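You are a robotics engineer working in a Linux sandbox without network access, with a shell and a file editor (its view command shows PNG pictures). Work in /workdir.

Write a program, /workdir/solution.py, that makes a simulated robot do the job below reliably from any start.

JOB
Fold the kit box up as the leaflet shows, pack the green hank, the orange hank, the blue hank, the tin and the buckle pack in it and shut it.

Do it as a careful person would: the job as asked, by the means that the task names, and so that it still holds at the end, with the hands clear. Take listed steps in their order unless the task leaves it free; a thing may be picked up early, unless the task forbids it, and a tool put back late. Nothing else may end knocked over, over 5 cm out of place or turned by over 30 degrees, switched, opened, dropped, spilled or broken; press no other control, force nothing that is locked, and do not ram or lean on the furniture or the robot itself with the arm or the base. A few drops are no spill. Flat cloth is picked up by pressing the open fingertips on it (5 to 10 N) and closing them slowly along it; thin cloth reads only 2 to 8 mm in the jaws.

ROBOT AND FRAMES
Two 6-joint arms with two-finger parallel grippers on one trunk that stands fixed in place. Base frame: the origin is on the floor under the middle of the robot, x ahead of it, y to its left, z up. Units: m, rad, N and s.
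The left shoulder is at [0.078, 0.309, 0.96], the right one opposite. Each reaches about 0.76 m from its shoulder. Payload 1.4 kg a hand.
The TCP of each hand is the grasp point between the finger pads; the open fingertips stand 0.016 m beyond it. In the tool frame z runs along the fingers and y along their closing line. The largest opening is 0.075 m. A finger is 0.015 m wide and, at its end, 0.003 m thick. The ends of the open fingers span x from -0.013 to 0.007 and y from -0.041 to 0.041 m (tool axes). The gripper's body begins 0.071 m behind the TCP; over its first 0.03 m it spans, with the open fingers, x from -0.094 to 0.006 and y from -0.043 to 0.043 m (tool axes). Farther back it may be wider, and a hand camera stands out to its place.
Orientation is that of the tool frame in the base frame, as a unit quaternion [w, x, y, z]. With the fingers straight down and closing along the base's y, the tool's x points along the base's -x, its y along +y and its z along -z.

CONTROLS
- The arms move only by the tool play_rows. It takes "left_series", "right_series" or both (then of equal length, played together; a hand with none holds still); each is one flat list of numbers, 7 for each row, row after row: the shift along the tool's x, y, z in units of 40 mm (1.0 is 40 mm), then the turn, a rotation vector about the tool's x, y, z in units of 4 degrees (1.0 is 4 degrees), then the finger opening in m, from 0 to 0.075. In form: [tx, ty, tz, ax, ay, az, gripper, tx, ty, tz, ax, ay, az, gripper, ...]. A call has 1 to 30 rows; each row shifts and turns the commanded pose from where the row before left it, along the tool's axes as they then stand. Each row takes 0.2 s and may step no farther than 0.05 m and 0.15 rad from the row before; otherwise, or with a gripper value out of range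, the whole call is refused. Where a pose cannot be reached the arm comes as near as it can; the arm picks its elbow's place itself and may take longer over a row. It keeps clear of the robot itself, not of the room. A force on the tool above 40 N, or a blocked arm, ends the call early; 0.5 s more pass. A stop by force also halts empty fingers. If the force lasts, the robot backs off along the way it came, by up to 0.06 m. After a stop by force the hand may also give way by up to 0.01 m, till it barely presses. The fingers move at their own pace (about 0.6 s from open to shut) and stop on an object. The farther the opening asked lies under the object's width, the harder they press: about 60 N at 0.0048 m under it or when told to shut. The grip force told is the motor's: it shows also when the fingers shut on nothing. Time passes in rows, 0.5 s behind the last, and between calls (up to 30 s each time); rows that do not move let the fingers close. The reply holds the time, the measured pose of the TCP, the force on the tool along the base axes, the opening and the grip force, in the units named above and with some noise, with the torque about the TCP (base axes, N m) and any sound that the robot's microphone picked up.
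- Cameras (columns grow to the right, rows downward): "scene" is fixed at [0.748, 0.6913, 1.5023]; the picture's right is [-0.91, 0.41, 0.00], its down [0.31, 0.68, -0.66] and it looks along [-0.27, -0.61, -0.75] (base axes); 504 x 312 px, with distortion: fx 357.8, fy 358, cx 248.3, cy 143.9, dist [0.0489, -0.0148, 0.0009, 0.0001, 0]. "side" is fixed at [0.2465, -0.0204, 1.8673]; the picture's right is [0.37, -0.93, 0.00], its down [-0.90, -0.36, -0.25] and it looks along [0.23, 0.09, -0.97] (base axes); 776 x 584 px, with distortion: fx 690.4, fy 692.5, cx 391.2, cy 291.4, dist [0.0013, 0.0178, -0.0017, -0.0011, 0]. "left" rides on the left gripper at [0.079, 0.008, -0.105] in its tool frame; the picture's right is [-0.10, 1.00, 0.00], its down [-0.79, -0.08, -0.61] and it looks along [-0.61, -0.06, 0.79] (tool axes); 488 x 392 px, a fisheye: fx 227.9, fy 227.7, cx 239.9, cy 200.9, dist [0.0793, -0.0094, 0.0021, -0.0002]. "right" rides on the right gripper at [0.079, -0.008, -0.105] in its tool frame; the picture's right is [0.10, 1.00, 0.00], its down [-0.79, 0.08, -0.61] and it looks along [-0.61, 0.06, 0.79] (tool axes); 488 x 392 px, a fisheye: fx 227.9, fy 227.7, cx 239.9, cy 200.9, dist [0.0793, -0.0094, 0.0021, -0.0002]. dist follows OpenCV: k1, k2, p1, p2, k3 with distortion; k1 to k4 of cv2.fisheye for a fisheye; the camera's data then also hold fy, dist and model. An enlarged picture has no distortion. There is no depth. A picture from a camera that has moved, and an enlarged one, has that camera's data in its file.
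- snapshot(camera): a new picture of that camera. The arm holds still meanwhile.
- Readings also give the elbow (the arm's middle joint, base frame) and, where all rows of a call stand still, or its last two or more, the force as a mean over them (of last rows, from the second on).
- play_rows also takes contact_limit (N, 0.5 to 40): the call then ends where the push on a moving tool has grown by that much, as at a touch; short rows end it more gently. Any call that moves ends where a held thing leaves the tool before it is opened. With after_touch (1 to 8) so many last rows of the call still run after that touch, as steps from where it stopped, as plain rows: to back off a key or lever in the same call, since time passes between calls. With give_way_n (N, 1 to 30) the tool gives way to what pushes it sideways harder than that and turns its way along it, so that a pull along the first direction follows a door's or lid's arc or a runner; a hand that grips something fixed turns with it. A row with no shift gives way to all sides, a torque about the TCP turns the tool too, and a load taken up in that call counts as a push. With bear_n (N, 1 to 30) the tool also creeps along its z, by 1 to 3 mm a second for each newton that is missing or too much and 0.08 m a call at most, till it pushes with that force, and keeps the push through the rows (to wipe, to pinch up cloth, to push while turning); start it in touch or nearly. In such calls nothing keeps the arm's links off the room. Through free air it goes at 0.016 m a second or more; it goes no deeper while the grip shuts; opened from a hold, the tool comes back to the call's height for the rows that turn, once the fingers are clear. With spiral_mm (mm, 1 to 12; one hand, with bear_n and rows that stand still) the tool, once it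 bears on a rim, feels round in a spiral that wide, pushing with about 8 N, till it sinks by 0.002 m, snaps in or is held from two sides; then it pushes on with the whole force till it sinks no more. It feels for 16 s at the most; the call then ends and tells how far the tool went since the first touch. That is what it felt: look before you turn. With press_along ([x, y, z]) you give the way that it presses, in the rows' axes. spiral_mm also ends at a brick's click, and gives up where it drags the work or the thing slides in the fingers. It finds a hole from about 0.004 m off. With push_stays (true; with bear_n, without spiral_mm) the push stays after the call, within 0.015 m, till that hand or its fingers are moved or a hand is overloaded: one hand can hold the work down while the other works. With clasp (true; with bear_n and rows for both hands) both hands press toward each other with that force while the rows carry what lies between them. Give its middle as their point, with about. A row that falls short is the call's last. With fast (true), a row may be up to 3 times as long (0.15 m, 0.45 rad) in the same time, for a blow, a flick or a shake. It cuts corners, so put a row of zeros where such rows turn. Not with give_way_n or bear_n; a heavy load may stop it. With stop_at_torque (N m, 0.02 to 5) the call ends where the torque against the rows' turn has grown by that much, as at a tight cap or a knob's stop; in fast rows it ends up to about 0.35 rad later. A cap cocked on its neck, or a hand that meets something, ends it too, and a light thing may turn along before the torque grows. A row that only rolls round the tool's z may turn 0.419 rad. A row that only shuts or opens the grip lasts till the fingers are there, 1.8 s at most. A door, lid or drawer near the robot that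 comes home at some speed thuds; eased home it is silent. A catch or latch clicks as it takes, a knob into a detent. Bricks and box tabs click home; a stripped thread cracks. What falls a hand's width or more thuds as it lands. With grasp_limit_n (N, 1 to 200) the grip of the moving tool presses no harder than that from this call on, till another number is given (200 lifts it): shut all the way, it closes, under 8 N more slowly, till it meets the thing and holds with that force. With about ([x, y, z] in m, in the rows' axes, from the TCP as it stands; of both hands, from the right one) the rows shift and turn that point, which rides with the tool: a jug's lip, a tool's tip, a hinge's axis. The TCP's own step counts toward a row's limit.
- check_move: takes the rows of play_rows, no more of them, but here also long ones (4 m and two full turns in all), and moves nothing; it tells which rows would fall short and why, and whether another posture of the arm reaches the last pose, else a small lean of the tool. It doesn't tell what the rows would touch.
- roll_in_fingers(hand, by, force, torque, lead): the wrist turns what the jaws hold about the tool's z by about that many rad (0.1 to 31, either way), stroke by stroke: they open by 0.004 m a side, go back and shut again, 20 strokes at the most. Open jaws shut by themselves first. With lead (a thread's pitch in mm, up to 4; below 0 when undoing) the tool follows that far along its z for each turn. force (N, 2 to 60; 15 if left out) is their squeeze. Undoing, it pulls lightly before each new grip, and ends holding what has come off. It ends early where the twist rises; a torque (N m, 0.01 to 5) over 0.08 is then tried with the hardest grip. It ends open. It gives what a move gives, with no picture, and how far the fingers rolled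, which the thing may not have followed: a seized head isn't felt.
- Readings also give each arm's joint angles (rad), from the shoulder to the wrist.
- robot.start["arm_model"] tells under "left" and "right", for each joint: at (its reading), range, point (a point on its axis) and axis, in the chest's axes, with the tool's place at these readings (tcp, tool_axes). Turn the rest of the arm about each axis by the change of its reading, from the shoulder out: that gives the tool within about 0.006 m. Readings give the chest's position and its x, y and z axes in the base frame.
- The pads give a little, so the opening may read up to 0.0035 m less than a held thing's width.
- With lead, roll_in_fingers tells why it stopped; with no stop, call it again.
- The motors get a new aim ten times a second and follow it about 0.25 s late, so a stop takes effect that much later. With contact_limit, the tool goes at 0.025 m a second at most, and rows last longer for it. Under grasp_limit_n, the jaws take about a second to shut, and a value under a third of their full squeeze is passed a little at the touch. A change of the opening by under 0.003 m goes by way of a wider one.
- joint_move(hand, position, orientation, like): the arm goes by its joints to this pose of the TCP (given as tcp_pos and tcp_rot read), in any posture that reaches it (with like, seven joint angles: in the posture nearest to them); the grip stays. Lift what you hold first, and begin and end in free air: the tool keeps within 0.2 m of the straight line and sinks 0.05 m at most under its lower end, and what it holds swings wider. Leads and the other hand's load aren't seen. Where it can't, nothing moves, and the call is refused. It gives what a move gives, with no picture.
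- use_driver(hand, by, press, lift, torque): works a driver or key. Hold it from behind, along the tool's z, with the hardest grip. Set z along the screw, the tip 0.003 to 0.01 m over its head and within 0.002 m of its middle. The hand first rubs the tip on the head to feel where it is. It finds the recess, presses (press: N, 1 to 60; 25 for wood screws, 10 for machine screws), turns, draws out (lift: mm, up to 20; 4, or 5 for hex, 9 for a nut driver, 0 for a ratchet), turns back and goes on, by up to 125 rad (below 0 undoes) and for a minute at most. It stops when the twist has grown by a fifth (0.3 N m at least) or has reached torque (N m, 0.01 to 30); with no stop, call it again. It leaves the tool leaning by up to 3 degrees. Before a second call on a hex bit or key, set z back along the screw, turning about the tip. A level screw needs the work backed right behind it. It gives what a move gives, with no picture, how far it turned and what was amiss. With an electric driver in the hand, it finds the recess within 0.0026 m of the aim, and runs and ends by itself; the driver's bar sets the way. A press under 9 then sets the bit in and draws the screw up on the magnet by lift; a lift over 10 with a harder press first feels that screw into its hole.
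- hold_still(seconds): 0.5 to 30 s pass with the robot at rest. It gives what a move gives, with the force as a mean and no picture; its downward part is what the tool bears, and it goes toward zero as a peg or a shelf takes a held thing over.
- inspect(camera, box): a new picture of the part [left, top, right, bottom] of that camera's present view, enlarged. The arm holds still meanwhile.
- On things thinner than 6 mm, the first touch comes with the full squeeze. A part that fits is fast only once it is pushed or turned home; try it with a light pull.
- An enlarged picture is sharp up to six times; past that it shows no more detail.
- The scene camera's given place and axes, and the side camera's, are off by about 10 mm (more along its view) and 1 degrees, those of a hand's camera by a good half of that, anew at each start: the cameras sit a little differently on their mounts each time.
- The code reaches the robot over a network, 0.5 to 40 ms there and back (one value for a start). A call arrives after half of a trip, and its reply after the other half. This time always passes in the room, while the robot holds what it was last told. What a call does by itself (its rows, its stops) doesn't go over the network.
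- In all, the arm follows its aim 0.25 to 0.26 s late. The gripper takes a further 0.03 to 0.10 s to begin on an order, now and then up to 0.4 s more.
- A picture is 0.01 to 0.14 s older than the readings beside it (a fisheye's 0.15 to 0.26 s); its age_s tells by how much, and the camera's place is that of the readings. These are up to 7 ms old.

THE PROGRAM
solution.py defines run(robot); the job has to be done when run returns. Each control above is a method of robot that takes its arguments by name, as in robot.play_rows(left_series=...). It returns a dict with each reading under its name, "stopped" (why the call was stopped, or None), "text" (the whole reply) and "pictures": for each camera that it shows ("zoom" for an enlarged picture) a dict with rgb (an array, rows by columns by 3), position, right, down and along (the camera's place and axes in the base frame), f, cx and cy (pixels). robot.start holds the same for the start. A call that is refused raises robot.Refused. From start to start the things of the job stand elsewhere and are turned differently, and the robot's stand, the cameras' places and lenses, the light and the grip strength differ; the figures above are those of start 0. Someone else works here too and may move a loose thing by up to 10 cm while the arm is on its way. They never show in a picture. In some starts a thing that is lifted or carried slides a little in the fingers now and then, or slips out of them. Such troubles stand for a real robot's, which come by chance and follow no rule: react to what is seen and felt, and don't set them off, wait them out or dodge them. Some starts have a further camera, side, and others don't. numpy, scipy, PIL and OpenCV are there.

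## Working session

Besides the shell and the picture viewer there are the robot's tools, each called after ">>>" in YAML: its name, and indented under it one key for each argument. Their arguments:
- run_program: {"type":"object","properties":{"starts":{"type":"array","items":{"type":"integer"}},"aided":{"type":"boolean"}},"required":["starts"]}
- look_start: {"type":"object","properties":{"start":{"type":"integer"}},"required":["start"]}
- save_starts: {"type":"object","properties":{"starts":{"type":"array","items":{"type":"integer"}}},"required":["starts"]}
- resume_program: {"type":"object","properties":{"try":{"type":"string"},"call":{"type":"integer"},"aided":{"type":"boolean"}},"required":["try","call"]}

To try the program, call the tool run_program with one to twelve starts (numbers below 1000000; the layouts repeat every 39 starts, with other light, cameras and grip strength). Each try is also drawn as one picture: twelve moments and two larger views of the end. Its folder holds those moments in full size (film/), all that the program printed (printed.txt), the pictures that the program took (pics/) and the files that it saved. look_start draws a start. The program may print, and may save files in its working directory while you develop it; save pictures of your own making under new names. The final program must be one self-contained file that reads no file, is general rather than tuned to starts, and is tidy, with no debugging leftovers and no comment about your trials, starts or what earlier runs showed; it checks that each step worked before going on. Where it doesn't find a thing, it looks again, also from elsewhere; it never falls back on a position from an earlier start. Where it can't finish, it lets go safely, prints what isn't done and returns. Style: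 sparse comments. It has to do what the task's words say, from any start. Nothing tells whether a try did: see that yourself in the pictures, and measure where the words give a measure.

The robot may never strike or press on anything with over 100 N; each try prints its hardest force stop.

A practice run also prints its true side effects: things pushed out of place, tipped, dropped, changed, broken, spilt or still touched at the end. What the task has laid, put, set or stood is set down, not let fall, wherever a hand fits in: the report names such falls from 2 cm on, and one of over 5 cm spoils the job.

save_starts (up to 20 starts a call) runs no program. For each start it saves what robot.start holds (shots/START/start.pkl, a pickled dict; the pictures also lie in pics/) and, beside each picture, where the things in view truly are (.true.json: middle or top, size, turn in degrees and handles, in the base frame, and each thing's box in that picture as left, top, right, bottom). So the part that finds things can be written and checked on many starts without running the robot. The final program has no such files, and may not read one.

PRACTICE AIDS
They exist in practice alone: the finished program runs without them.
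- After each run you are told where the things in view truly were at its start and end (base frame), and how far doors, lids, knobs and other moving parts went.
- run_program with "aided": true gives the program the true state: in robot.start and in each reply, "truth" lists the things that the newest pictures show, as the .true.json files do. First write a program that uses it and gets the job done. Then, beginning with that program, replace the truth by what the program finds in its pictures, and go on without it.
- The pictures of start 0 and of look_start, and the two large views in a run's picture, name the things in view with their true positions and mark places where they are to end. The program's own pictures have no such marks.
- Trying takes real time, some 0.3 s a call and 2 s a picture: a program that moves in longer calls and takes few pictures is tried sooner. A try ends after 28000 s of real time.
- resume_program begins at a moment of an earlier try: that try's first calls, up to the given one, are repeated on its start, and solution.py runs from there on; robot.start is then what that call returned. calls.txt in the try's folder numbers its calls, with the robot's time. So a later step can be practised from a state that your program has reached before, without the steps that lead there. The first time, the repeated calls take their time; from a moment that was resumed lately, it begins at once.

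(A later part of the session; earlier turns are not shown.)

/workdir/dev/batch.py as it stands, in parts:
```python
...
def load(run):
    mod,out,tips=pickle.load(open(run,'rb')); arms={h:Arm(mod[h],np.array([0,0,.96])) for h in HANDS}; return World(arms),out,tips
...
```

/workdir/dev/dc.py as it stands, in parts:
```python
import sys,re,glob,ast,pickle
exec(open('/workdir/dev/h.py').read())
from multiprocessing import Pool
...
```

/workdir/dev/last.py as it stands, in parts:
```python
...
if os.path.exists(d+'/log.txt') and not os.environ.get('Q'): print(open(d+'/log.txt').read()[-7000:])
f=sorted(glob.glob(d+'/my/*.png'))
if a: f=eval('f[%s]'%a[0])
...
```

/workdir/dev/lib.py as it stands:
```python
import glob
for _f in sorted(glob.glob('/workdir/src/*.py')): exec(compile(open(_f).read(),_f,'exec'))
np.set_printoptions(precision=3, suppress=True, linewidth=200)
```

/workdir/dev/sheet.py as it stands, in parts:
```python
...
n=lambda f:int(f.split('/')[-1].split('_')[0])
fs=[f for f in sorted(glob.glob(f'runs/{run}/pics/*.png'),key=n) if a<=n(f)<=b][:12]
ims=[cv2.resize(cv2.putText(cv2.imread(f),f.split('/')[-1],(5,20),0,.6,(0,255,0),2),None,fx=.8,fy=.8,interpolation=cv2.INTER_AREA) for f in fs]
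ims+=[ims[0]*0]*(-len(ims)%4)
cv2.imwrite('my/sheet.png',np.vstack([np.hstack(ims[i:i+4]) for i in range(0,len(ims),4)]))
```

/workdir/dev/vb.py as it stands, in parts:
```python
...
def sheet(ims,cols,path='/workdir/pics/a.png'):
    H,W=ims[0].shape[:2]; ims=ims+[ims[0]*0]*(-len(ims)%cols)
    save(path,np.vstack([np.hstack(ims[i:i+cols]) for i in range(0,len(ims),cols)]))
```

```bash
cd /workdir; cat src/c_x_scene.py
```

```text
# Length, width and height of the things to pack.
THINGS = {"green hank": mm([93, 28, 20]), "orange hank": mm([93, 28, 20]), "blue hank": mm([93, 28, 20]),
          "tin": mm([41, 41, 18]), "buckle pack": mm([52, 36, 18])}
LEAFLET, LEAFLET_LEAN = mm([410, 290]), 25
Place = namedtuple("Place", "score xy yaw")


def hues(image):
    """For each coloured thing, where a balanced picture shows its colour."""
    r, g, b = np.moveaxis(image + 0.01, 2, 0)
    return {"green hank": (g > 0.97 * r) & (g > 1.2 * b) & (g < 0.55), "blue hank": (b > 1.35 * r) & (b > 1.25 * g),
            "orange hank": (r > 1.55 * g) & (g > 1.45 * b), "buckle pack": (r > 1.6 * g) & (g < 1.3 * b)}


def board(foot):
    """The leaflet as a block, from the place of its foot."""
    R = turn(EZ, foot.yaw) @ turn(EY, LEAFLET_LEAN)
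    return R, np.r_[foot.xy, TABLE] + R @ [0.02, 0, LEAFLET[1] / 2], np.r_[0.02, LEAFLET / 2]


def veil(camera, block, margin):
    """The pixels that a block hides."""
    R, middle, half = block
    corners = np.array(list(itertools.product((-1, 1), repeat=3))) * (half + margin) @ R.T + middle
    points = np.vstack([np.linspace(a, b, 6) for a, b in itertools.combinations(corners, 2)])
    pixels = project(camera, points[unit(points - camera["position"]) @ camera["along"] > 0.1])
    mask = np.zeros(camera["rgb"].shape[:2], np.uint8)
    if len(pixels) > 2:
        cv2.fillConvexPoly(mask, cv2.convexHull(pixels.clip(-9999, 9999).astype(np.int32)), 1)
    return mask


def past_fingers(camera, image):
    """The pixels that the camera's own hand leaves free."""
    spheres = hand_spheres(camera.get("opening", OPEN))
    spheres = spheres[spheres[:, 0] < 0]
    near = uncovered(placed(camera, camera["mount"], camera["axes"]), spheres[:, :3], spheres[:, 3] * 1.7 + 0.002) == 0
    dark = (image.mean(2) < 0.62) & (np.ptp(image, axis=2) < 0.1) & ~hues(image)["green hank"]
    return 1 - cv2.dilate((near & dark).astype(np.uint8), np.ones((9, 9), np.uint8))


class Chart:
    """Hand pictures redrawn from above on a level plane; rows run along x."""

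    def __init__(self, cameras, bounds, cell, height, blocks=()):
        self.low, self.cell = np.array(bounds[0]), cell
        self.x, self.y = (np.arange(low, high, cell) for low, high in zip(*bounds))
        self.points = np.dstack(np.meshgrid(self.x, self.y, TABLE + height, indexing="ij"))
        self.images, self.seen = [], []
        for camera in cameras:
            image = balanced(camera)
            clear = uncovered(camera, *camera["arm"]) & past_fingers(camera, image)
            for block in blocks:
                clear &= 1 - veil(camera, block, 0.012)
            rays, pixels = unit(self.points - camera["position"]), project(camera, self.points)
            self.images.append(sample(image, pixels))
            self.seen.append((sample(clear * np.float32(1), pixels) > 0.9) & (rays @ camera["along"] > 0.55))
            self.seen[-1] = self.seen[-1] * np.float32(rays[..., 2] ** 2)

    def mean(self, feature):
        """A feature's mean over the pictures that show each cell, the steep views counting most."""
        return sum(feature(image) * seen for image, seen in zip(self.images, self.seen)) / (sum(self.seen) + 0.02)

    def cells(self, points):
        return (np.asarray(points)[..., :2] - self.low) / self.cell

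    def covered(self, places, margin):
        """The cells under the card, and within a margin of it."""
        mask = np.zeros(self.points.shape[:2], np.uint8)
        for name, (R, t) in places.items():
            cv2.fillPoly(mask, [self.cells(RINGS[name] @ R.T + t)[:, ::-1].round().astype(np.int32)], 1)
        return cv2.distanceTransform(1 - mask, cv2.DIST_L2, 3) * self.cell <= margin

    def match(self, labels, pattern, reach, yaws):
        """The places at which a pattern, given as weights at points in its own frame, fits best for each yaw."""
        steps = np.arange(-int(reach / self.cell), int(reach / self.cell) + 1) * self.cell
        grid, found = np.dstack(np.meshgrid(steps, steps, indexing="ij")), []
        for yaw in yaws:
            kernel = pattern(grid @ turn(EZ, yaw)[:2, :2]).astype(np.float32)
            scores = cv2.filter2D(labels.astype(np.float32), -1, kernel, borderType=cv2.BORDER_CONSTANT)
            i, j = np.unravel_index(scores.argmax(), scores.shape)
            found.append(Place(scores[i, j] / kernel[kernel > 0].sum(), np.array([self.x[i], self.y[j]]), yaw))
        return sorted(found, key=lambda place: -place.score)


def find_card(cameras, angles, yaws):
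    """The likely places of the box, best first."""
    plan = Chart([], [(-0.4, -0.4), (0.4, 0.4)], 0.004, 0)
    shape = plan.covered(fold(angles), 0) * np.float32(1.5) - 0.5 * plan.covered(fold(angles), 0.025)
    chart = Chart(cameras, WORKTOP - [(0.06, 0), (0, 0)], 0.006, CARD)
    return chart.match(chart.mean(card_map), lambda p: sample(shape.astype(np.float32), plan.cells(p)[..., ::-1]),
                       0.38, yaws)


def find_table(cameras, places):
    """The table's front right and back left corners: the first steps in colour that run all along it."""
    chart, bounds = Chart(cameras, WORKTOP, 0.003, 0), WORKTOP.copy()
    seen = (sum(chart.seen) > 0.1) & ~chart.covered(places, 0.02)

    def edge(axis, band, places, order):
        def step(image):
            image = cv2.GaussianBlur(image, (0, 0), 1)
            return abs(np.roll(image, 2, axis) - np.roll(image, -2, axis)).max(2) / (image.max(2) + 0.05)

        steps = cv2.dilate(np.moveaxis(chart.mean(step), axis, 0), np.ones((3, 1), np.uint8))[:, band]
        known = np.moveaxis(seen, axis, 0)[:, band]
        strength = np.array([np.percentile(row[k], 20) if k.sum() > 50 else 0 for row, k in zip(steps, known)])
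        for i in order:
            if strength[i] > (0.09, 0.05)[axis] and strength[i] >= strength[max(0, i - 3):i + 4].max():
                return places[i]
        return places[order[-1]]

    band = (chart.x > 0.34) & (chart.x < 0.75)
    bounds[0, 1] = edge(1, band, chart.y, np.flatnonzero(chart.y < -0.35)[:2:-1])
    bounds[1, 1] = edge(1, band, chart.y, np.flatnonzero(chart.y > 0.35)[:-3])
    band = (chart.y > bounds[0, 1]) & (chart.y < bounds[1, 1])
    bounds[0, 0] = edge(0, band, chart.x, np.flatnonzero(chart.x < max(0.18, places["base"][1][0] - 0.08))[:2:-1])
    return bounds


def find_leaflet(cameras, table, places):
    """The place of the leaflet's foot: a thin dark line on the table, with drawings of the card behind it."""
    chart = Chart(cameras, [(0.42, table[0, 1] + 0.03), (1.0, table[1, 1] - 0.03)], 0.003, 0)

    def line(image):
        light = cv2.GaussianBlur(image.mean(2), (0, 0), 1)
        before = np.roll(light, 6, 0)
        return ((np.minimum(before, np.roll(light, -4, 0)) - light) * 8 * (before > 0.7)).clip(0, 1)

    def pattern(p):
        return (abs(p[..., 0]) < 0.004) * np.sign(LEAFLET[0] / 2 - abs(p[..., 1])) * (abs(p[..., 1]) < 0.25)

    free = ~chart.covered(places, 0.012)
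    drawn = (chart.mean(lambda image: card_map(image) > 0) > 0.6) & free
    near = cv2.distanceTransform((~drawn).astype(np.uint8), cv2.DIST_L2, 3) * chart.cell < 0.13
    return chart.match(chart.mean(line) * (free & near), pattern, 0.25, np.arange(-30, 31, 2))[0]


def find_thing(cameras, name, bounds, blocks, others, floor):
    """The place of a thing: by its colour, or for the tin by its lid's rim and label, apart from the others."""
    length, width, height = THINGS[name]
    if name == "tin":
        return find_rim(Chart(cameras, bounds, 0.002, floor + height, blocks), width / 2, others)

    def pattern(p):
        along, across = abs(p[..., 0]), abs(p[..., 1])
        if "hank" in name:
            beyond = np.hypot(np.maximum(along - (length - width) / 2, 0), across) - width / 2
            return (beyond < 0) * (along > 0.013) - 0.5 * (beyond > 0.002) * (beyond < 0.012)
        beyond = np.maximum(along - length / 2, across - width / 2)
        return (beyond < 0) - 0.5 * (beyond > 0.002) * (beyond < 0.012)

    chart = Chart(cameras, bounds, 0.002, floor + 0.55 * height, blocks)
    labels = chart.mean(lambda image: hues(image)[name] * 1.25 - 0.25)
    best = chart.match(labels, pattern, 0.06, range(0, 180, 15))[0]
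    return chart.match(labels, pattern, 0.06, best.yaw + np.arange(-9, 10, 3))[0]


def disc(size):
    return cv2.getStructuringElement(cv2.MORPH_ELLIPSE, (size, size))


def find_rim(chart, radius, others):
    ways = rad(np.arange(0, 360, 15))
    ways = np.c_[np.cos(ways), np.sin(ways)]

    def rim(image):
        light = cv2.GaussianBlur(image.mean(2), (0, 0), 0.6)
        slope, shifts = np.dstack(np.gradient(light)), (ways * radius / chart.cell).round().astype(int)
        grey = (np.ptp(image, axis=2) < 0.12) & (light > 0.35)
        fits = [np.roll((abs(slope @ way) - abs(slope @ (way[::-1] * [1, -1])) / 2).clip(-0.02, 0.04), -shift, (0, 1))
                for way, shift in zip(ways, shifts)]
        cord = sum(mask for name, mask in hues(image).items() if "hank" in name)
        plain = (cv2.blur(grey * np.float32(1), (13, 13)) > 0.8) & (cv2.blur(cord.astype(np.float32), (19, 19)) < 0.08)
        filled = cv2.morphologyEx(light, cv2.MORPH_CLOSE, disc(3))
        label = (cv2.morphologyEx(filled, cv2.MORPH_TOPHAT, disc(11)) / (filled + 0.05) / 0.15).clip(0, 1) * grey
        return (np.mean(fits, 0) / 0.075 + 1.1 * cv2.filter2D(label, -1, disc(15) / disc(15).sum())) * plain

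    chart.seen = [cv2.erode(seen, np.ones((15, 15), np.uint8)) for seen in chart.seen]
    free = gaps(others, chart.points.reshape(-1, 1, 3), radius / 2).reshape(chart.points.shape[:2]) > 0
    return chart.match(chart.mean(rim) * free, lambda p: norm(p, axis=2) < 0.003, 0.004, [0])[0]
```

```bash
cd /workdir; python3 - <<'E'
import cv2,numpy as np,glob,pickle
exec(open('/workdir/dev/h.py').read())
d='runs/113_start1127'
n=lambda f:int(f.split('/')[-1].split('_')[0])
fs=sorted(glob.glob(d+'/pics/*.png'),key=n)
ims=[]
for k in (103,104,105,106,117):
    v=pickle.load(open(f'{d}/my/{k}.pkl','rb'))[0]; ims.append(cv2.putText(np.ascontiguousarray(v['rgb'][...,::-1]),str(k),(5,20),0,.6,(0,255,0),2))
last=sorted(glob.glob(d+'/my/*.png'))[-1]; ims.append(cv2.resize(cv2.imread(last),(488,392)))
cv2.imwrite('my/sheet.png',np.vstack([np.hstack(ims[:3]),np.hstack(ims[3:])]))
E
grep -c confirmed runs/113_*/log.txt; grep -h -A6 "stroke flap" runs/113_start1139/log.txt | sed "s/{.*\('flap': [0-9]*\|'lid flap': [0-9]*\).*}/\1/" | cut -c1-150
```

```text
runs/113_start1127/log.txt:0
runs/113_start1128/log.txt:0
runs/113_start1135/log.txt:0
runs/113_start1139/log.txt:0
  stroke flap flip 1 lean 0 tilt 34 along 0 pin 22.6 shut 17.0
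514 gripped L tip 0 302 -1 | miss -0 -3 3 | F 1 2 24 | w 66.1 g 13 stops so far: 1, the hardest at 40 N {'right lid wing': 96, 'left lid wing': 95, 'r
decide [np.float64(2.794), np.float64(2.756)] [[19], [10]]
  look 89 left 0.95 'flap': 19 [402.92  -33.265   1.711]
520 after L tip 1 297 82 | miss -1 -1 1 | F -0 -0 -1 | w 75.1 g 0 stops so far: 1, the hardest at 40 N 'lid flap': 20 [(0.402, -0.034, 2.0, 0)]
  look 90 left 0.99 'flap': 19 [403.565 -33.453   1.747]
  stroke flap flip 1 lean 0 tilt 41 along -1 pin 24.6 shut 18.3
526 gripped L tip -57 297 1 | miss 2 0 3 | F 2 2 25 | w 67.8 g 9 stops so far: 1, the hardest at 40 N 'lid flap': 20 [(0.402, -0.034, 2.0, 0)]
decide [np.float64(2.647), np.float64(2.647)] [[24], [23]]
  look 91 left 1.00 'flap': 23 [406.859 -47.739   2.089]
532 after L tip -54 314 83 | miss -2 -0 -0 | F 0 -1 -2 | w 75.0 g 0 stops so far: 1, the hardest at 40 N 'lid flap': 25 [(0.405, -0.049, 2.0, 0)]
  look 92 right 1.00 'flap': 24 [406.575 -48.747   2.089]
  look 93 left 0.97 'flap': 24 [406.995 -48.867   2.203]
```

View /workdir/my/sheet.png

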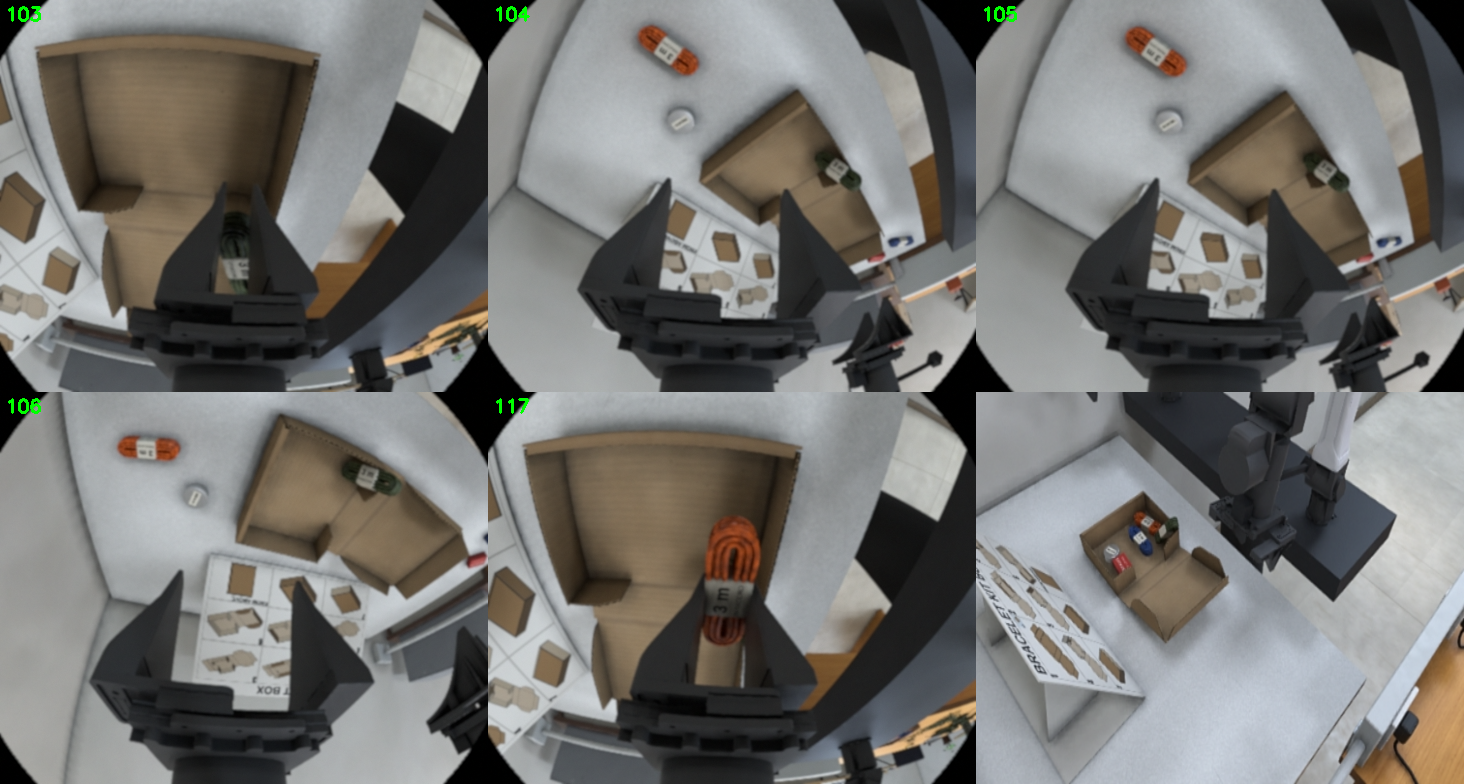

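```bash
cd /workdir; cmp solution.py /tmp/solution_111.py && echo same; wc -l src/*.py solution.py; diff -r src /tmp/src_bk15 | head -100
```

```text
same
   206 src/a_geometry.py
   115 src/b_box.py
   380 src/c_world.py
   183 src/c_x_scene.py
   369 src/d_rig.py
   827 src/f_fold.py
   590 src/g_job.py
  2590 solution.py
  5260 total
diff -r src/f_fold.py /tmp/src_bk15/f_fold.py
254,260d253
<         if name == "flap" and self.angle(name) > 40:
<             # Seen at a slant, a low flap can pass for a steep one.
<             self.world.loosen(0.008, 1)
<             self.world.unsettle(name, 12)
<             self.go({hand: self.overlook(hand, 270, 140)})
<             self.measure(hand, name, 0, 100)
<             self.trace("confirmed", hand)
774c767
<         keys = partial(tuck.keys, np.clip(self.lid_angle(rear), 148, 160), np.clip(self.angle("flap"), 22, 70))
---
>         keys = partial(tuck.keys, np.clip(self.lid_angle(rear), 148, 160), np.clip(self.angle("flap"), 35, 70))
824,825c817
<         ajar = [{"back wall": (back, 12), "lid": (lid, 15), "flap": (flap, 10)}
<                 for back, lid in ((50, 45), (80, 65)) for flap in (60, 25)]
---
>         ajar = [{"back wall": (back, 12), "lid": (lid, 15), "flap": (60, 8)} for back, lid in ((50, 45), (80, 65))]
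```

```bash
cd /workdir; cat src/g_job.py
```

```text
# Views of the table for the left hand, mirrored for the right: place, turn inward, pitch and roll.
SURVEY = [((0.33, 0.32, 0.98), 0, 0, 0), ((0.41, 0.28, 1.0), 10, 38, 0), ((0.38, 0.2, 0.98), 40, 8, 0)]
SECOND_SURVEY = [((0.27, 0.3, 0.93), -20, 0, 0), ((0.44, 0.3, 0.96), -15, 22, 0), ((0.36, 0.16, 1.0), 10, 20, 0)]
CLOSE_VIEWS = [((0.46, 0.17, 0.86), 0, 28, 17), ((0.42, 0.16, 0.84), 75, 6, -17)]
# Where the things go in the box (mm), their length along its y.
SLOTS = {"tin": [(56, -30)], "buckle pack": [(53, 34)]}
LEAST_HELD = 0.012
TIN_LAST = sorted(THINGS, key=lambda name: name == "tin")
HANK_SLOTS = [(-62, 4), (-25, 4), (12, 4)]


def lump(name, place, floor=0.0):
    return turn(EZ, place.yaw), np.r_[place.xy, TABLE + floor + THINGS[name][2] / 2], THINGS[name] / 2


class Job(Folder):
    def __init__(self, robot):
        super().__init__(robot)
        self.leaflet, self.home, self.barred, self.tight = [], None, [], False
        self.things, self.packed, self.stocked = {}, {}, False
        self.moves_left = dict.fromkeys(THINGS, 3)

    def tour(self, stations, shift=np.zeros(3)):
        """Pictures from both hands at these stations."""
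        views = []
        for place, yaw, pitch, roll in stations:
            goals = {h: Key(np.array(place) * [1, s, 1] + shift,
                            turn(EZ, -s * yaw) @ expm(rad([s * roll, -pitch, 0])) @ DOWN, OPEN)
                     for h, s in zip(HANDS, (1, -1))}
            with suppress(Trouble):
                self.go(goals)
            views += [self.view(h) for h in HANDS]
        return views

    def cameras(self, views):
        return [self.world.camera(view)[0] for view in views]

    def locate_box(self, views, yaws):
        """Finds the box anywhere on the table; tells whether the pictures bear it out."""
        world, results = self.world, []
        places = find_card(self.cameras(views), world.angles(), yaws)
        turned = [place for place in places if abs(wrap(rad(place.yaw - places[0].yaw))) > 2]
        start = world.x, world.P
        for place in places[:1] + turned[:1]:
            world.x, world.P = start[0].copy(), start[1].copy()
            world.put([*place.xy, rad(place.yaw)], 0.02, 4)
            results.append((np.mean([world.fit(view) for view in views]), world.x, world.P))
        matched, *state = max(results, key=lambda result: result[0])
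        world.x, world.P = state if matched > 0.55 else start
        self.seen(views[-1], matched)
        return matched > 0.55

    def survey(self):
        views = []
        for stations in (SURVEY, SECOND_SURVEY):
            new = self.tour(stations)
            for view in new:
                self.world.see_fingertips(view)
            views += new
            if self.locate_box(views, range(0, 360, 4)):
                break
        else:
            raise Trouble("the box was not found")
        cameras = self.cameras(views)
        self.world.table = find_table(cameras, self.world.places())
        foot = find_leaflet(cameras, self.world.table, self.world.places())
        self.leaflet = [board(foot)] if foot.score > 0.25 else []
        (_, right), (_, left) = self.world.table
        self.furniture = self.leaflet + [(np.eye(3), np.array([0.5, y, 0]), np.array([1, 0.5, height])) for y, height in
                                         ((right - 0.5, 2), (left + 0.51, TABLE + 0.15), (left + 0.58, TABLE + 0.3))]
        if not all([self.spot(name, cameras) for name in TIN_LAST]):
            cameras += self.cameras(self.tour(SECOND_SURVEY))
            for name in TIN_LAST:
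                self.spot(name, cameras)
        self.home = self.best_place()
        log("table", self.world.table.ravel(), "leaflet", foot.xy, foot.yaw, "home", self.home, [(n[:4], round(float(p.score), 2), *p.xy.round(3).tolist()) for n, p in self.things.items()])

    def floor(self, xy):
        """The height of the card, if any, that a thing at this place lies on."""
        places = {name: place for name, place in self.world.places().items() if name in ("base", "back wall", "lid")}
        return max(0, 1 - cast(places, np.r_[xy, TABLE + 1], np.r_[xy, TABLE][None])[1][0])

    def spot(self, name, cameras, near=None, floors=(0,)):
        """Looks for a thing near a place or all over the table, and notes where it lies."""
        bounds = self.world.table + mm([(-25, 20), (0, -20)]) if near is None else near[:2] + mm([[-150], [150]])
        others = [block for other_name, block in self.loose.items() if other_name != name]
        places = [(find_thing(cameras, name, bounds, self.leaflet, others, floor), floor) for floor in floors]
        place = max((place._replace(score=place.score - 10 * max(0, abs(self.floor(place.xy) - floor) - 0.01))
                     for place, floor in places), key=lambda place: place.score)
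        log("spot", name, round(float(place.score), 2), place.xy, place.yaw)
        expected = near is not None and norm(place.xy - near[:2]) < 0.015
        if place.score < (0.7 if name == "tin" else 0.45) - 0.12 * expected:
            return False
        if name in self.things:
            place = place._replace(yaw=place.yaw + 180 * round((self.things[name].yaw - place.yaw) / 180))
        self.things[name], self.loose[name] = place, lump(name, place, self.floor(place.xy))
        return True

    def outlines(self, places):
        """Points round the card as it stands now, with the box at each of these places."""
        outline = np.vstack([RINGS[name] @ R.T + t for name, (R, t) in fold(self.world.angles()).items()])
        return np.array([outline @ expm(EZ * yaw).T + (x, y, TABLE) for x, y, yaw in places])

    def passing(self, goal):
        """Whether each loose thing is in the way as the box slides to this place, and its gap at the end."""
        near = each_gap(self.loose.values(), self.outlines(np.linspace(self.world.place(), goal, 7)), 0)[:, 1:]
        return near.min(0) < np.minimum(0.005, near[0] - 0.002), near[-1]

    def best_place(self):
        """Where the box is best worked on: in reach of both arms, on the table and clear of the rest."""
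        now = self.world.place()
        straight = np.pi * round(now[2] / np.pi)
        inset, margin = (0.08, 0.012) if self.tight else (0.112, 0.03)

        def awkward(place):
            miss = (place - [0.41, -0.04 * np.cos(straight), straight]) / [0.03, 0.05, rad(10)]
            tried = sum((abs(place - barred) < (0.014, 0.05, rad(8))).all() for barred in self.barred)
            inward = max(0, self.world.table[0, 0] + inset - place[0]) / 0.002
            return miss @ miss + inward + max(0, place[0] - 0.415) / 0.008 + 5 * tried

        best = np.inf, now
        grid = itertools.product(np.arange(0.33, 0.465, 0.005), np.arange(-0.12, 0.125, 0.02), rad(np.arange(-12, 13, 3)))
        for place in sorted(np.array(list(grid)) + [0, 0, straight], key=awkward):
            if awkward(place) > best[0]:
                break
            cost = awkward(place) + max(0, margin - gaps(self.leaflet, self.outlines([place]), 0)[0]) / 0.001
            if cost < best[0]:
                for name, hit, gap in zip(self.loose, *self.passing(place)):
                    cost += (3 if self.moves_left[name] else 12) if hit else max(0, 0.035 - gap) / 0.025
                best = min(best, (cost, place), key=lambda entry: entry[0])
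        return best[1]

    def handles(self):
        """The ways to pinch a standing wall, each with its cost."""
        def side(name, y, flip, lean):
            (R, t), s = self.world.places()[name], np.sign(PANELS[name].pivot[0])
            tool = self.world.frame()[0] @ turn(EX, lean) @ axes(-EZ, flip * EX)
            return fingertip(R @ mm([s * 133, y, 1.5]) + t, tool, 0.04)

        def inner(x, flip, lean, slope):
            return self.lift_keys(x, flip, lean, slope)[1]._replace(width=np.interp(slope, (52, 64), (0.066, OPEN)))

        found = [(abs(y) / 100 + abs(lean) / 40, partial(side, name, y, flip, lean))
                 for name in SIDES if self.angle(name) > 65
                 for y in (0, -35, 35) for flip in (1, -1) for lean in (0, -20, 20)]
        if self.angle("front wall") < 15 and self.bent() > 21:
            found += [(0.5 + abs(x) / 100 + abs(lean) / 40 + slope / 100, partial(inner, x, flip, lean, slope))
                      for x in (0, -45, 45) for flip in (1, -1) for lean in (0, -15, 15, -28, 28) for slope in (52, 64)]
        return found

    def slide_keys(self, handle, goal):
        (R, t), grip, keys = self.world.frame(), handle(), []
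        for place in np.linspace(self.world.place(), goal, 4):
            B, b = self.world.frame(place)
            keys.append(Key(B @ R.T @ (grip.p - t) + b, B @ R.T @ grip.R, 0.0))
        last = keys[-1]._replace(width=grip.width)
        return [backed(grip, 0.055), grip, *keys, last, backed(last, 0.055)]

    def slide(self):
        """Pinches a standing wall and slides the box by it to its working place."""
        now = self.world.place()
        plans = [Plan(cost + 4 * (1 - share), hand, partial(self.slide_keys, handle, now + share * (self.home - now)))
                 for cost, handle in self.handles() for hand in HANDS for share in (1, 0.5)]
        plan = self.choose(plans, self.obstacles(), "a wall to move the box by")
        hand = plan.hand
        log("slide", hand, plan.cost, plan.keys.args[0].args, plan.keys.args[1])
        self.go({hand: plan.keys()[0], other(hand): self.parked(other(hand))})
        self.check(hand)
        keys, t = plan.keys(), self.world.frame()[1]
        with self.touching(hand):
            self.move(hand, keys[1:3], 0.08, rest=4, grasp_limit_n=40)
            if self.opening(hand) > 0.001:
                p, A = self.pose(hand)
                self.move(hand, keys[3:6], 0.08, 0.3, rest=1)
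                self.settle(hand, 0.004)
                self.trace("slid", hand)
                q, B = self.pose(hand)
                spin = logm(B @ A.T)[2]
                self.world.put([*(q + expm(EZ * spin) @ (t - p))[:2], self.world.place()[2] + spin], 0.008, 3)
                self.move(hand, [keys[6], *keys[6:]], 0.1, rest=2)
            else:
                self.shunned += self.chosen
                self.move(hand, [keys[1], keys[1], keys[0]], 0.1, rest=2)
        for name in (*FRONT[1:], *SIDES):
            self.world.unsettle(name, 4 if self.angle(name) > 3 else 0)
        self.look(hand)
        self.trace("placed", hand)

    def off_place(self):
        """How far the box is from its working place; 1 is near enough."""
        return (abs(self.world.place() - self.home) / (0.009, 0.025, rad(4))).max()

    def make_way(self):
        """Sets aside what the box would push along; where there is no room for that, the box goes elsewhere."""
        while names := [name for name, hit in zip(self.loose, self.passing(self.home)[0]) if hit and self.moves_left[name]]:
            self.moves_left[names[0]] -= 1
            self.set_aside(names[0])
            if not self.moves_left[names[0]]:
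                self.home = self.best_place()

    def centre(self, slack):
        if self.off_place() > slack * (1 + 2 * (self.angle("lid") > 20)) and self.handles():
            self.lift_hands()
            self.make_way()
            for _ in range(3):
                self.slide()
                if self.off_place() <= 1:
                    break

    def lift_hands(self):
        for hand in HANDS:
            if self.push[hand].any():
                self.let_go(hand)

    def leave(self):
        self.free_hands()
        with suppress(Trouble):
            self.go({hand: self.parked(hand) for hand in HANDS})

    def recover(self):
        """Frees both hands and finds the box anew."""
        self.free_hands()
        self.laden.clear()
        for name, angle in self.world.angles().items():
            self.world.unsettle(name, 8 if angle > 5 else 2)
        yaws = deg(self.world.place()[2]) + np.arange(-60, 61, 4)
        if not any(self.locate_box(self.tour(stations), yaws) for stations in (SURVEY[::2], SECOND_SURVEY)):
            raise Lost("the box was not found again")

    def move_home(self):
        """Chooses another working place."""
        if self.off_place() <= 1:
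            self.tight = not self.tight
            self.barred.append(self.world.place())
        self.home = self.best_place()

    def achieve(self, what, done, act, tries, slack=2.5):
        """Repeats a step until the box shows that it is done."""
        self.shunned, self.barred, self.chosen, bars = [], [], [], 0
        while tries > 0 and not done():
            before, last, self.chosen = self.world.x[BOX + 3:].copy(), self.chosen, []
            tries -= 1
            try:
                self.centre(slack)
                act()
            except Moved:
                self.shunned += last * bool((self.world.x[BOX + 3:] - before).min() < -rad(15))
                continue
            except Barred as why:
                log("TROUBLE", what, why)
                self.shunned += self.chosen * 2
                tries, bars = tries + 0.7, bars + 1
                if bars % 5 == 0:
                    self.move_home()
                    slack = 1
            except OutOfReach as why:
                log("TROUBLE", what, why)
                self.move_home()
                slack = 1
            except Trouble as why:
                log("TROUBLE", what, why)
                self.recover()
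            if (self.world.x[BOX + 3:] - before).max() < rad(8):
                self.shunned += self.chosen
        if not done():
            raise Trouble(f"could not {what}")

    def calibrate(self):
        x, y, yaw = self.world.place()
        for view in self.tour(CLOSE_VIEWS, np.array([min(0, x - 0.41), y + 0.07 * np.cos(yaw), 0])):
            self.world.see_fingertips(view)
            self.world.fit(view)

    def raise_wall(self, name, enough, goal):
        """Lifts a flat wall until it can be pushed, and folds it so far over that it springs back to its place."""
        folds = []

        def act():
            if self.angle(name) < 20:
                return self.lift_edge(name)
            last = folds[-1] + np.clip((enough + 3 - self.angle(name)) / 0.6, 3, 14) if folds else goal
            felt = self.overfold(name, min(last, goal + 4 if name in SIDES else 176),
                                 10 if name in WINGS and not folds else 25, name in SIDES)
            if self.angle(name) > 20:
                folds.append(max(felt, goal - 4) if name in SIDES else last)

        self.achieve(f"raise the {name}", lambda: self.angle(name) > enough - 2 * max(0, len(folds) - 1), act, 24, 1.7)
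        self.trace("KEEP " + name, None)

    def fold_ear(self, name):
        side, nudges = PANELS[name].parent, []

        def act():
            if self.angle(side) < 20:
                self.lift_edge(side)
            elif self.sags(side):
                self.overfold(side, 151, 25, True)
            elif self.angle(side) < 76 and self.angle(name) < 40 and len(nudges) < 2:
                nudges.append(self.overfold(side, 103, 10))
            elif self.angle(name) < 18:
                self.twist_ear(name)
            else:
                self.sweep_ear(name)

        self.achieve(f"fold the {name} in", lambda: self.angle(name) > 86, act, 15)
        self.trace("KEEP " + name, None)

    def bend_inner_wall(self):
        strokes = []

        def act():
            if len(strokes) > 3:
                self.centre(2.5)
            strokes.append("inner wall" if self.bent() > 6 else "wall top")
            self.lift_edge(strokes[-1])

        self.calibrate()
        self.achieve("bend the inner wall", lambda: self.bent() > 33 - len(strokes), act, 12, np.inf)
        self.trace("KEEP bent", None)

    def raise_sides(self):
        for name in SIDES[::-1 if np.cos(self.home[2]) > 0 else 1]:
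            self.raise_wall(name, 85, 151)

    def fold_ears(self):
        for name in EARS:
            self.fold_ear(name)
        self.world.fix(EARS[2:], 96)

    def close_front(self):
        nudged, rebend = set(), itertools.cycle((False, True))

        def act():
            # An ear of a side that leans out stands in the way of the inner wall.
            leaning = [name for name in SIDES if self.angle(name) < 85 and name not in nudged]
            if leaning:
                self.overfold(leaning[0], 100, 3)
                nudged.add(leaning[0])
            elif self.angle("front wall") < 24:
                self.lift_front()
                self.trace("KEEP lifted", None)
            else:
                self.roll_front(next(rebend) and self.bent() > 70)
                nudged.clear()

        self.clicked = False
        self.achieve("close the front wall", lambda: self.clicked and self.angle("front wall") > 80, act, 12)
        self.world.fix((*FRONT, *SIDES, *EARS[:2]), 89.5)
        self.trace("KEEP tray", None)

    def fold_lid(self):
        jams = []

        def risen():
            return self.angle("back wall") + self.angle("lid") > 13 and (len(jams) > 2 or not any(jams[-1:]))

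        def act():
            # An ear that has come out again jams the back wall.
            ear = min(EARS[2:], key=self.angle)
            if self.angle(ear) < 82:
                return self.sweep_ear(ear)
            hand, flat = self.raise_lid()
            jams.append(not flat)
            if not risen():
                self.go({hand: self.overlook(hand, 80, 140), other(hand): self.parked(other(hand))})
                for ear in EARS[2:]:
                    self.world.fixed.discard(ear)
                    self.measure(hand, ear, 30, 116)

        for name in WINGS:
            self.raise_wall(name, 89, 168)
        self.raise_wall("flap", 47, 94)
        self.achieve("raise the lid", risen, act, 9, 1.7)
        self.world.fix(EARS[2:], 96)
        self.trace("KEEP raised", None)

    def grip_key(self, name, point, yaw, flip, pitch, shift, skew=0, roll=0):
        """The open fingers down to the floor on both sides of a thing that lies at this point."""
        R = turn(EZ, yaw + skew) @ turn(EX, roll) @ turn(EY, pitch) @ axes(-EZ, flip * EY)
        width = min(OPEN, THINGS[name][1] + 0.026 + abs(skew) / 3000)
        return fingertip(point + turn(EZ, yaw) @ [shift, 0, 0.002 + width / 2 * abs(np.sin(rad(roll)))], R, width)

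    def pick_keys(self, name, spin, *style):
        place = self.things[name]
        grip = self.grip_key(name, np.r_[place.xy, TABLE + self.floor(place.xy)], place.yaw + spin, *style)
        return [raised(backed(grip, 0.06), 0.06), grip, backed(grip, 0.06), raised(backed(grip, 0.02), 0.04)]

    def put_keys(self, name, slot, spin, *style):
        grip = self.grip_key(name, self.at(*slot, 2), deg(self.world.place()[2]) + spin, *style)
        grip = grip._replace(width=THINGS[name][1] + 0.011)
        return [raised(grip, 0.09), grip]

    def pick_plans(self, name):
        tin, hank = name == "tin", "hank" in name
        for style in itertools.product(range(0, 180, 30) if tin else (0,), (1, -1), (0, -15, 15, -28, 28, -38, 38, -45, 45),
                                       (0, -0.018, 0.018) if hank else (0,), (0,) if tin else (0, -15, 15, -30, 30),
                                       (0, -8, 8, -15, 15)):
            pitch, shift, skew, roll = style[2:]
            cost = abs(pitch) / 30 + abs(shift) / 0.02 + (skew / 20) ** 2 + (roll / 11) ** 2
            yield from (Plan(cost, hand, partial(self.pick_keys, name, *style)) for hand in HANDS)

    def best_put(self, name, slots, hand, flip, pitch, shift):
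        """The best way to set down a thing that is held so; the hand may stand a little straighter than it did."""
        hank = "hank" in name
        puts = [Plan(i / 10 + abs(np.cos(rad(spin))) + abs(turned) / 12 + eased / (8 if hank else 16), hand,
                     partial(self.put_keys, name, slot, spin + turned, flip, pitch - np.sign(pitch) * eased, shift))
                for i, slot in enumerate(slots) for spin in range(90, 450, 180 if hank else 90)
                for turned in ((0, -8, 8) if hank else (0, -20, 20)) for eased in (0, 12, 24)[:3 - hank] if eased <= abs(pitch)]
        return next(self.ranked(puts, self.blocks("base", *SIDES, *EARS)), (None,))[0]

    def carry_plans(self, name, slots):
        """The best way to pick a thing up that lets the same hand set it down in one of these slots."""
        places, best, best_put = self.world.places(), (np.inf, None, None), cache(partial(self.best_put, name, slots))
        others = [block for other_name, block in self.loose.items() if other_name != name]
        walls = others + slabs({n: place for n, place in places.items() if n not in ("base", "back wall", "lid")})
        for pick, _ in self.ranked(self.pick_plans(name), [TABLE_TOP, *others, *slabs(places)]):
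            if pick.cost > best[0]:
                break
            grip, put = pick.keys()[1], best_put(pick.hand, *pick.keys.args[2:5])
            fingers = hand_spheres(grip.width)[-FINGERS:]
            crowding = max(0, 0.006 - gaps(walls, (grip.p + fingers[:, :3] @ grip.R.T)[None], fingers[:, 3])[0])
            if put:
                best = min(best, (pick.cost + put.cost + crowding / 0.004, pick, put), key=lambda entry: entry[0])
        if best[1] is None:
            del self.things[name]
            raise OutOfReach(f"no way to reach the {name}")
        put = self.adopt(best[2])
        self.chosen.pop()
        return self.adopt(best[1]), put

    def search(self, name):
        views = []
        for stations in (SURVEY, SECOND_SURVEY):
            views += self.tour(stations)
            self.look(views[-1]["hand"], views[-1])
            if self.spot(name, self.cameras(views), None, (0, 0.025, 0.05)):
                return
        self.forget(name)
        raise Trouble(f"the {name} was not found")

    def forget(self, name):
        self.things.pop(name, None)
        self.loose.pop(name, None)

    def in_tray(self, name):
        """Whether a thing lies within the tray's walls."""
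        (R, t), (B, middle, half) = self.world.frame(), self.loose[name]
        reach = half[:2] if name == "tin" else abs((R.T @ B)[:2, :2]) @ half[:2]
        log("in tray", name, (R.T @ (middle - t) * 1000).round(), reach * 1000)
        return (abs((R.T @ (middle - t))[:2] - mm([0, 2])) + reach < mm([106, 82])).all()

    def set_down(self, hand, key):
        held = key._replace(width=0.0)
        self.move(hand, [raised(held, 0.04)], 0.1, rest=1)
        self.settle(hand, 0.003)
        self.move(hand, landing(held, 3), 0.08, rest=2)
        self.trace("down", hand)
        self.move(hand, [key, key, key, raised(key, 0.03), raised(key, 0.11)], 0.1, rest=2)
        self.laden.discard(hand)

    def pick_up(self, name, pick):
        """Looks at a thing from above, grips and lifts it; gives the key of the grip."""
        hand, before = pick.hand, self.things[name]
        goals = {hand: pick.keys()[0], other(hand): self.parked(other(hand))}
        self.go(goals)
        if not self.spot(name, self.cameras([self.view(hand)]), before.xy, {0, round(self.floor(before.xy), 2)}):
            self.search(name)
            self.go(goals)
        if norm(self.things[name].xy - before.xy) > 0.02 or abs(self.things[name].yaw - before.yaw) > 20:
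            raise Moved(f"the {name} has moved")
        _, grip, above, lifted = pick.keys()
        self.move(hand, [above, backed(grip, 0.028)], rest=1)
        self.settle(hand, 0.003)
        self.move(hand, landing(grip, 1.5), 0.08, rest=1)
        self.move(hand, [grip._replace(width=0.0)], rest=6, grasp_limit_n=22)
        for _ in range(5):
            if self.reply[hand + "_grip_force"] < 13:
                self.wait(0.5)
        self.trace("grip", hand)
        if not LEAST_HELD < self.opening(hand) < THINGS[name][1] + 0.01:
            self.move(hand, [grip, grip, grip, above], rest=2)
            raise Moved(f"the {name} was missed")
        self.forget(name)
        self.laden.add(hand)
        self.move(hand, [lifted._replace(width=0.0)], 0.1)
        self.still_held(hand, name)
        return grip

    def still_held(self, hand, name):
        if self.opening(hand) < LEAST_HELD:
            self.laden.discard(hand)
            raise Moved(f"the {name} has slipped out")

    def fetch(self, name, slots):
        """Takes a thing to one of these slots, or back to where it lay if that fails; gives its slot and turn."""
        if name not in self.things:
            self.search(name)
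        pick, put = self.carry_plans(name, slots)
        hand = pick.hand
        log("pack", name, hand, round(pick.cost, 2), pick.keys.args[1:], round(put.cost, 2), put.keys.args[1:])
        grip = self.pick_up(name, pick)
        try:
            self.go({hand: put.keys()[0]._replace(width=0.0)}, 1)
            self.check(hand)
        except Trouble:
            if self.opening(hand) > LEAST_HELD:
                self.go({hand: raised(grip, 0.06)._replace(width=0.0)}, 1)
                self.set_down(hand, grip)
            raise
        self.trace("carried", hand)
        self.still_held(hand, name)
        self.set_down(hand, put.keys()[1])
        self.world.loosen(0.004, 1.5)
        return put.keys.args[1:3]

    def set_aside(self, name):
        """Takes a thing out of the box's way, to a free place on the table."""
        (R, t), (low, high) = self.world.frame(), self.world.table
        shifts = np.array(list(itertools.product(np.arange(-0.2, 0.21, 0.02), repeat=2)))
        spots = np.c_[self.loose[name][1][:2] + shifts, np.full(len(shifts), TABLE)]
        card = self.outlines(np.linspace(self.world.place(), self.home, 5)).reshape(-1, 3)
        others = [block for other_name, block in self.loose.items() if other_name != name]
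        room = np.min([cdist(spots, card).min(1) - 0.02, gaps(others + self.leaflet, spots[:, None], 0),
                       (spots[:, :2] - low).min(1) - 0.015, (high - spots[:, :2]).min(1) - 0.015], 0)
        room[cast(self.world.places(), t + EZ, spots)[0] >= 0] = 0
        costs = norm(shifts, axis=1) / 0.1 + np.maximum(0, 0.09 - room) / 0.008 + np.maximum(0, spots[:, 0] - 0.55) / 0.03
        slots = [tuple(((spots[i] - t) @ R)[:2] * 1000) for i in costs.argsort()[:8] if room[i] > 0.045]
        if slots:
            slot, spin = self.fetch(name, slots)
            self.things[name] = Place(1, self.at(*slot, 0)[:2], deg(self.world.place()[2]) + spin)
            self.loose[name] = lump(name, self.things[name])

    def take_stock(self):
        """Looks into the tray; a thing that does not show there is sought on the table before it counts as covered."""
        views, missing = [], set(THINGS)
        for hand in sorted(HANDS, key=lambda hand: norm(self.pose(hand)[0] - self.at(0, 0, 0))):
            self.go({hand: self.overlook(hand, 0, 160), other(hand): self.parked(other(hand))})
            views.append(self.look(hand))
            missing -= {name for name in TIN_LAST if self.spot(name, self.cameras(views), self.at(0, 0, 0), (CARD,))
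                        and self.in_tray(name)}
            if not missing:
                break
        for name in missing:
            with suppress(Trouble):
                self.search(name)
        for name in THINGS:
            if name in missing and name in self.loose and not self.in_tray(name):
                del self.packed[name]
            else:
                self.forget(name)
        self.stocked = len(self.packed) == len(THINGS)

    def pack(self):
        tries = dict.fromkeys(THINGS, 0)

        def act():
            missing = [name for name in THINGS if name not in self.packed]
            if not missing:
                return self.take_stock()
            name = min(missing, key=lambda name: tries[name] // 5)
            tries[name] += 1
            slots = [slot for slot in SLOTS.get(name, HANK_SLOTS) if slot not in self.packed.values()]
            self.packed[name] = self.fetch(name, slots)[0]
            self.trace("KEEP " + name, None)

        self.lift_hands()
        self.achieve("pack the things", lambda: self.stocked, act, 30, 3)
        self.trace("KEEP packed", None)

    def shut(self):
        self.achieve("shut the lid", lambda: self.angle("back wall") + self.angle("lid") > 171, self.shut_lid, 5, 1.7)


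def run(robot):
    job = Job(robot)
    steps = [("find the box", job.survey), ("bend the inner wall", job.bend_inner_wall),
             ("raise the sides", job.raise_sides), ("fold the ears in", job.fold_ears),
             ("close the front wall", job.close_front), ("fold the wings and the flap", job.fold_lid),
             ("pack the things", job.pack), ("shut the lid", job.shut)]
    for i, (_, step) in enumerate(steps):
        try:
            step()
        except Exception as why:
            print(f"Not done: {', '.join(what for what, _ in steps[i:])} ({why}).")
            break
    else:
        print("The box is folded, packed and shut.")
    job.leave()
```

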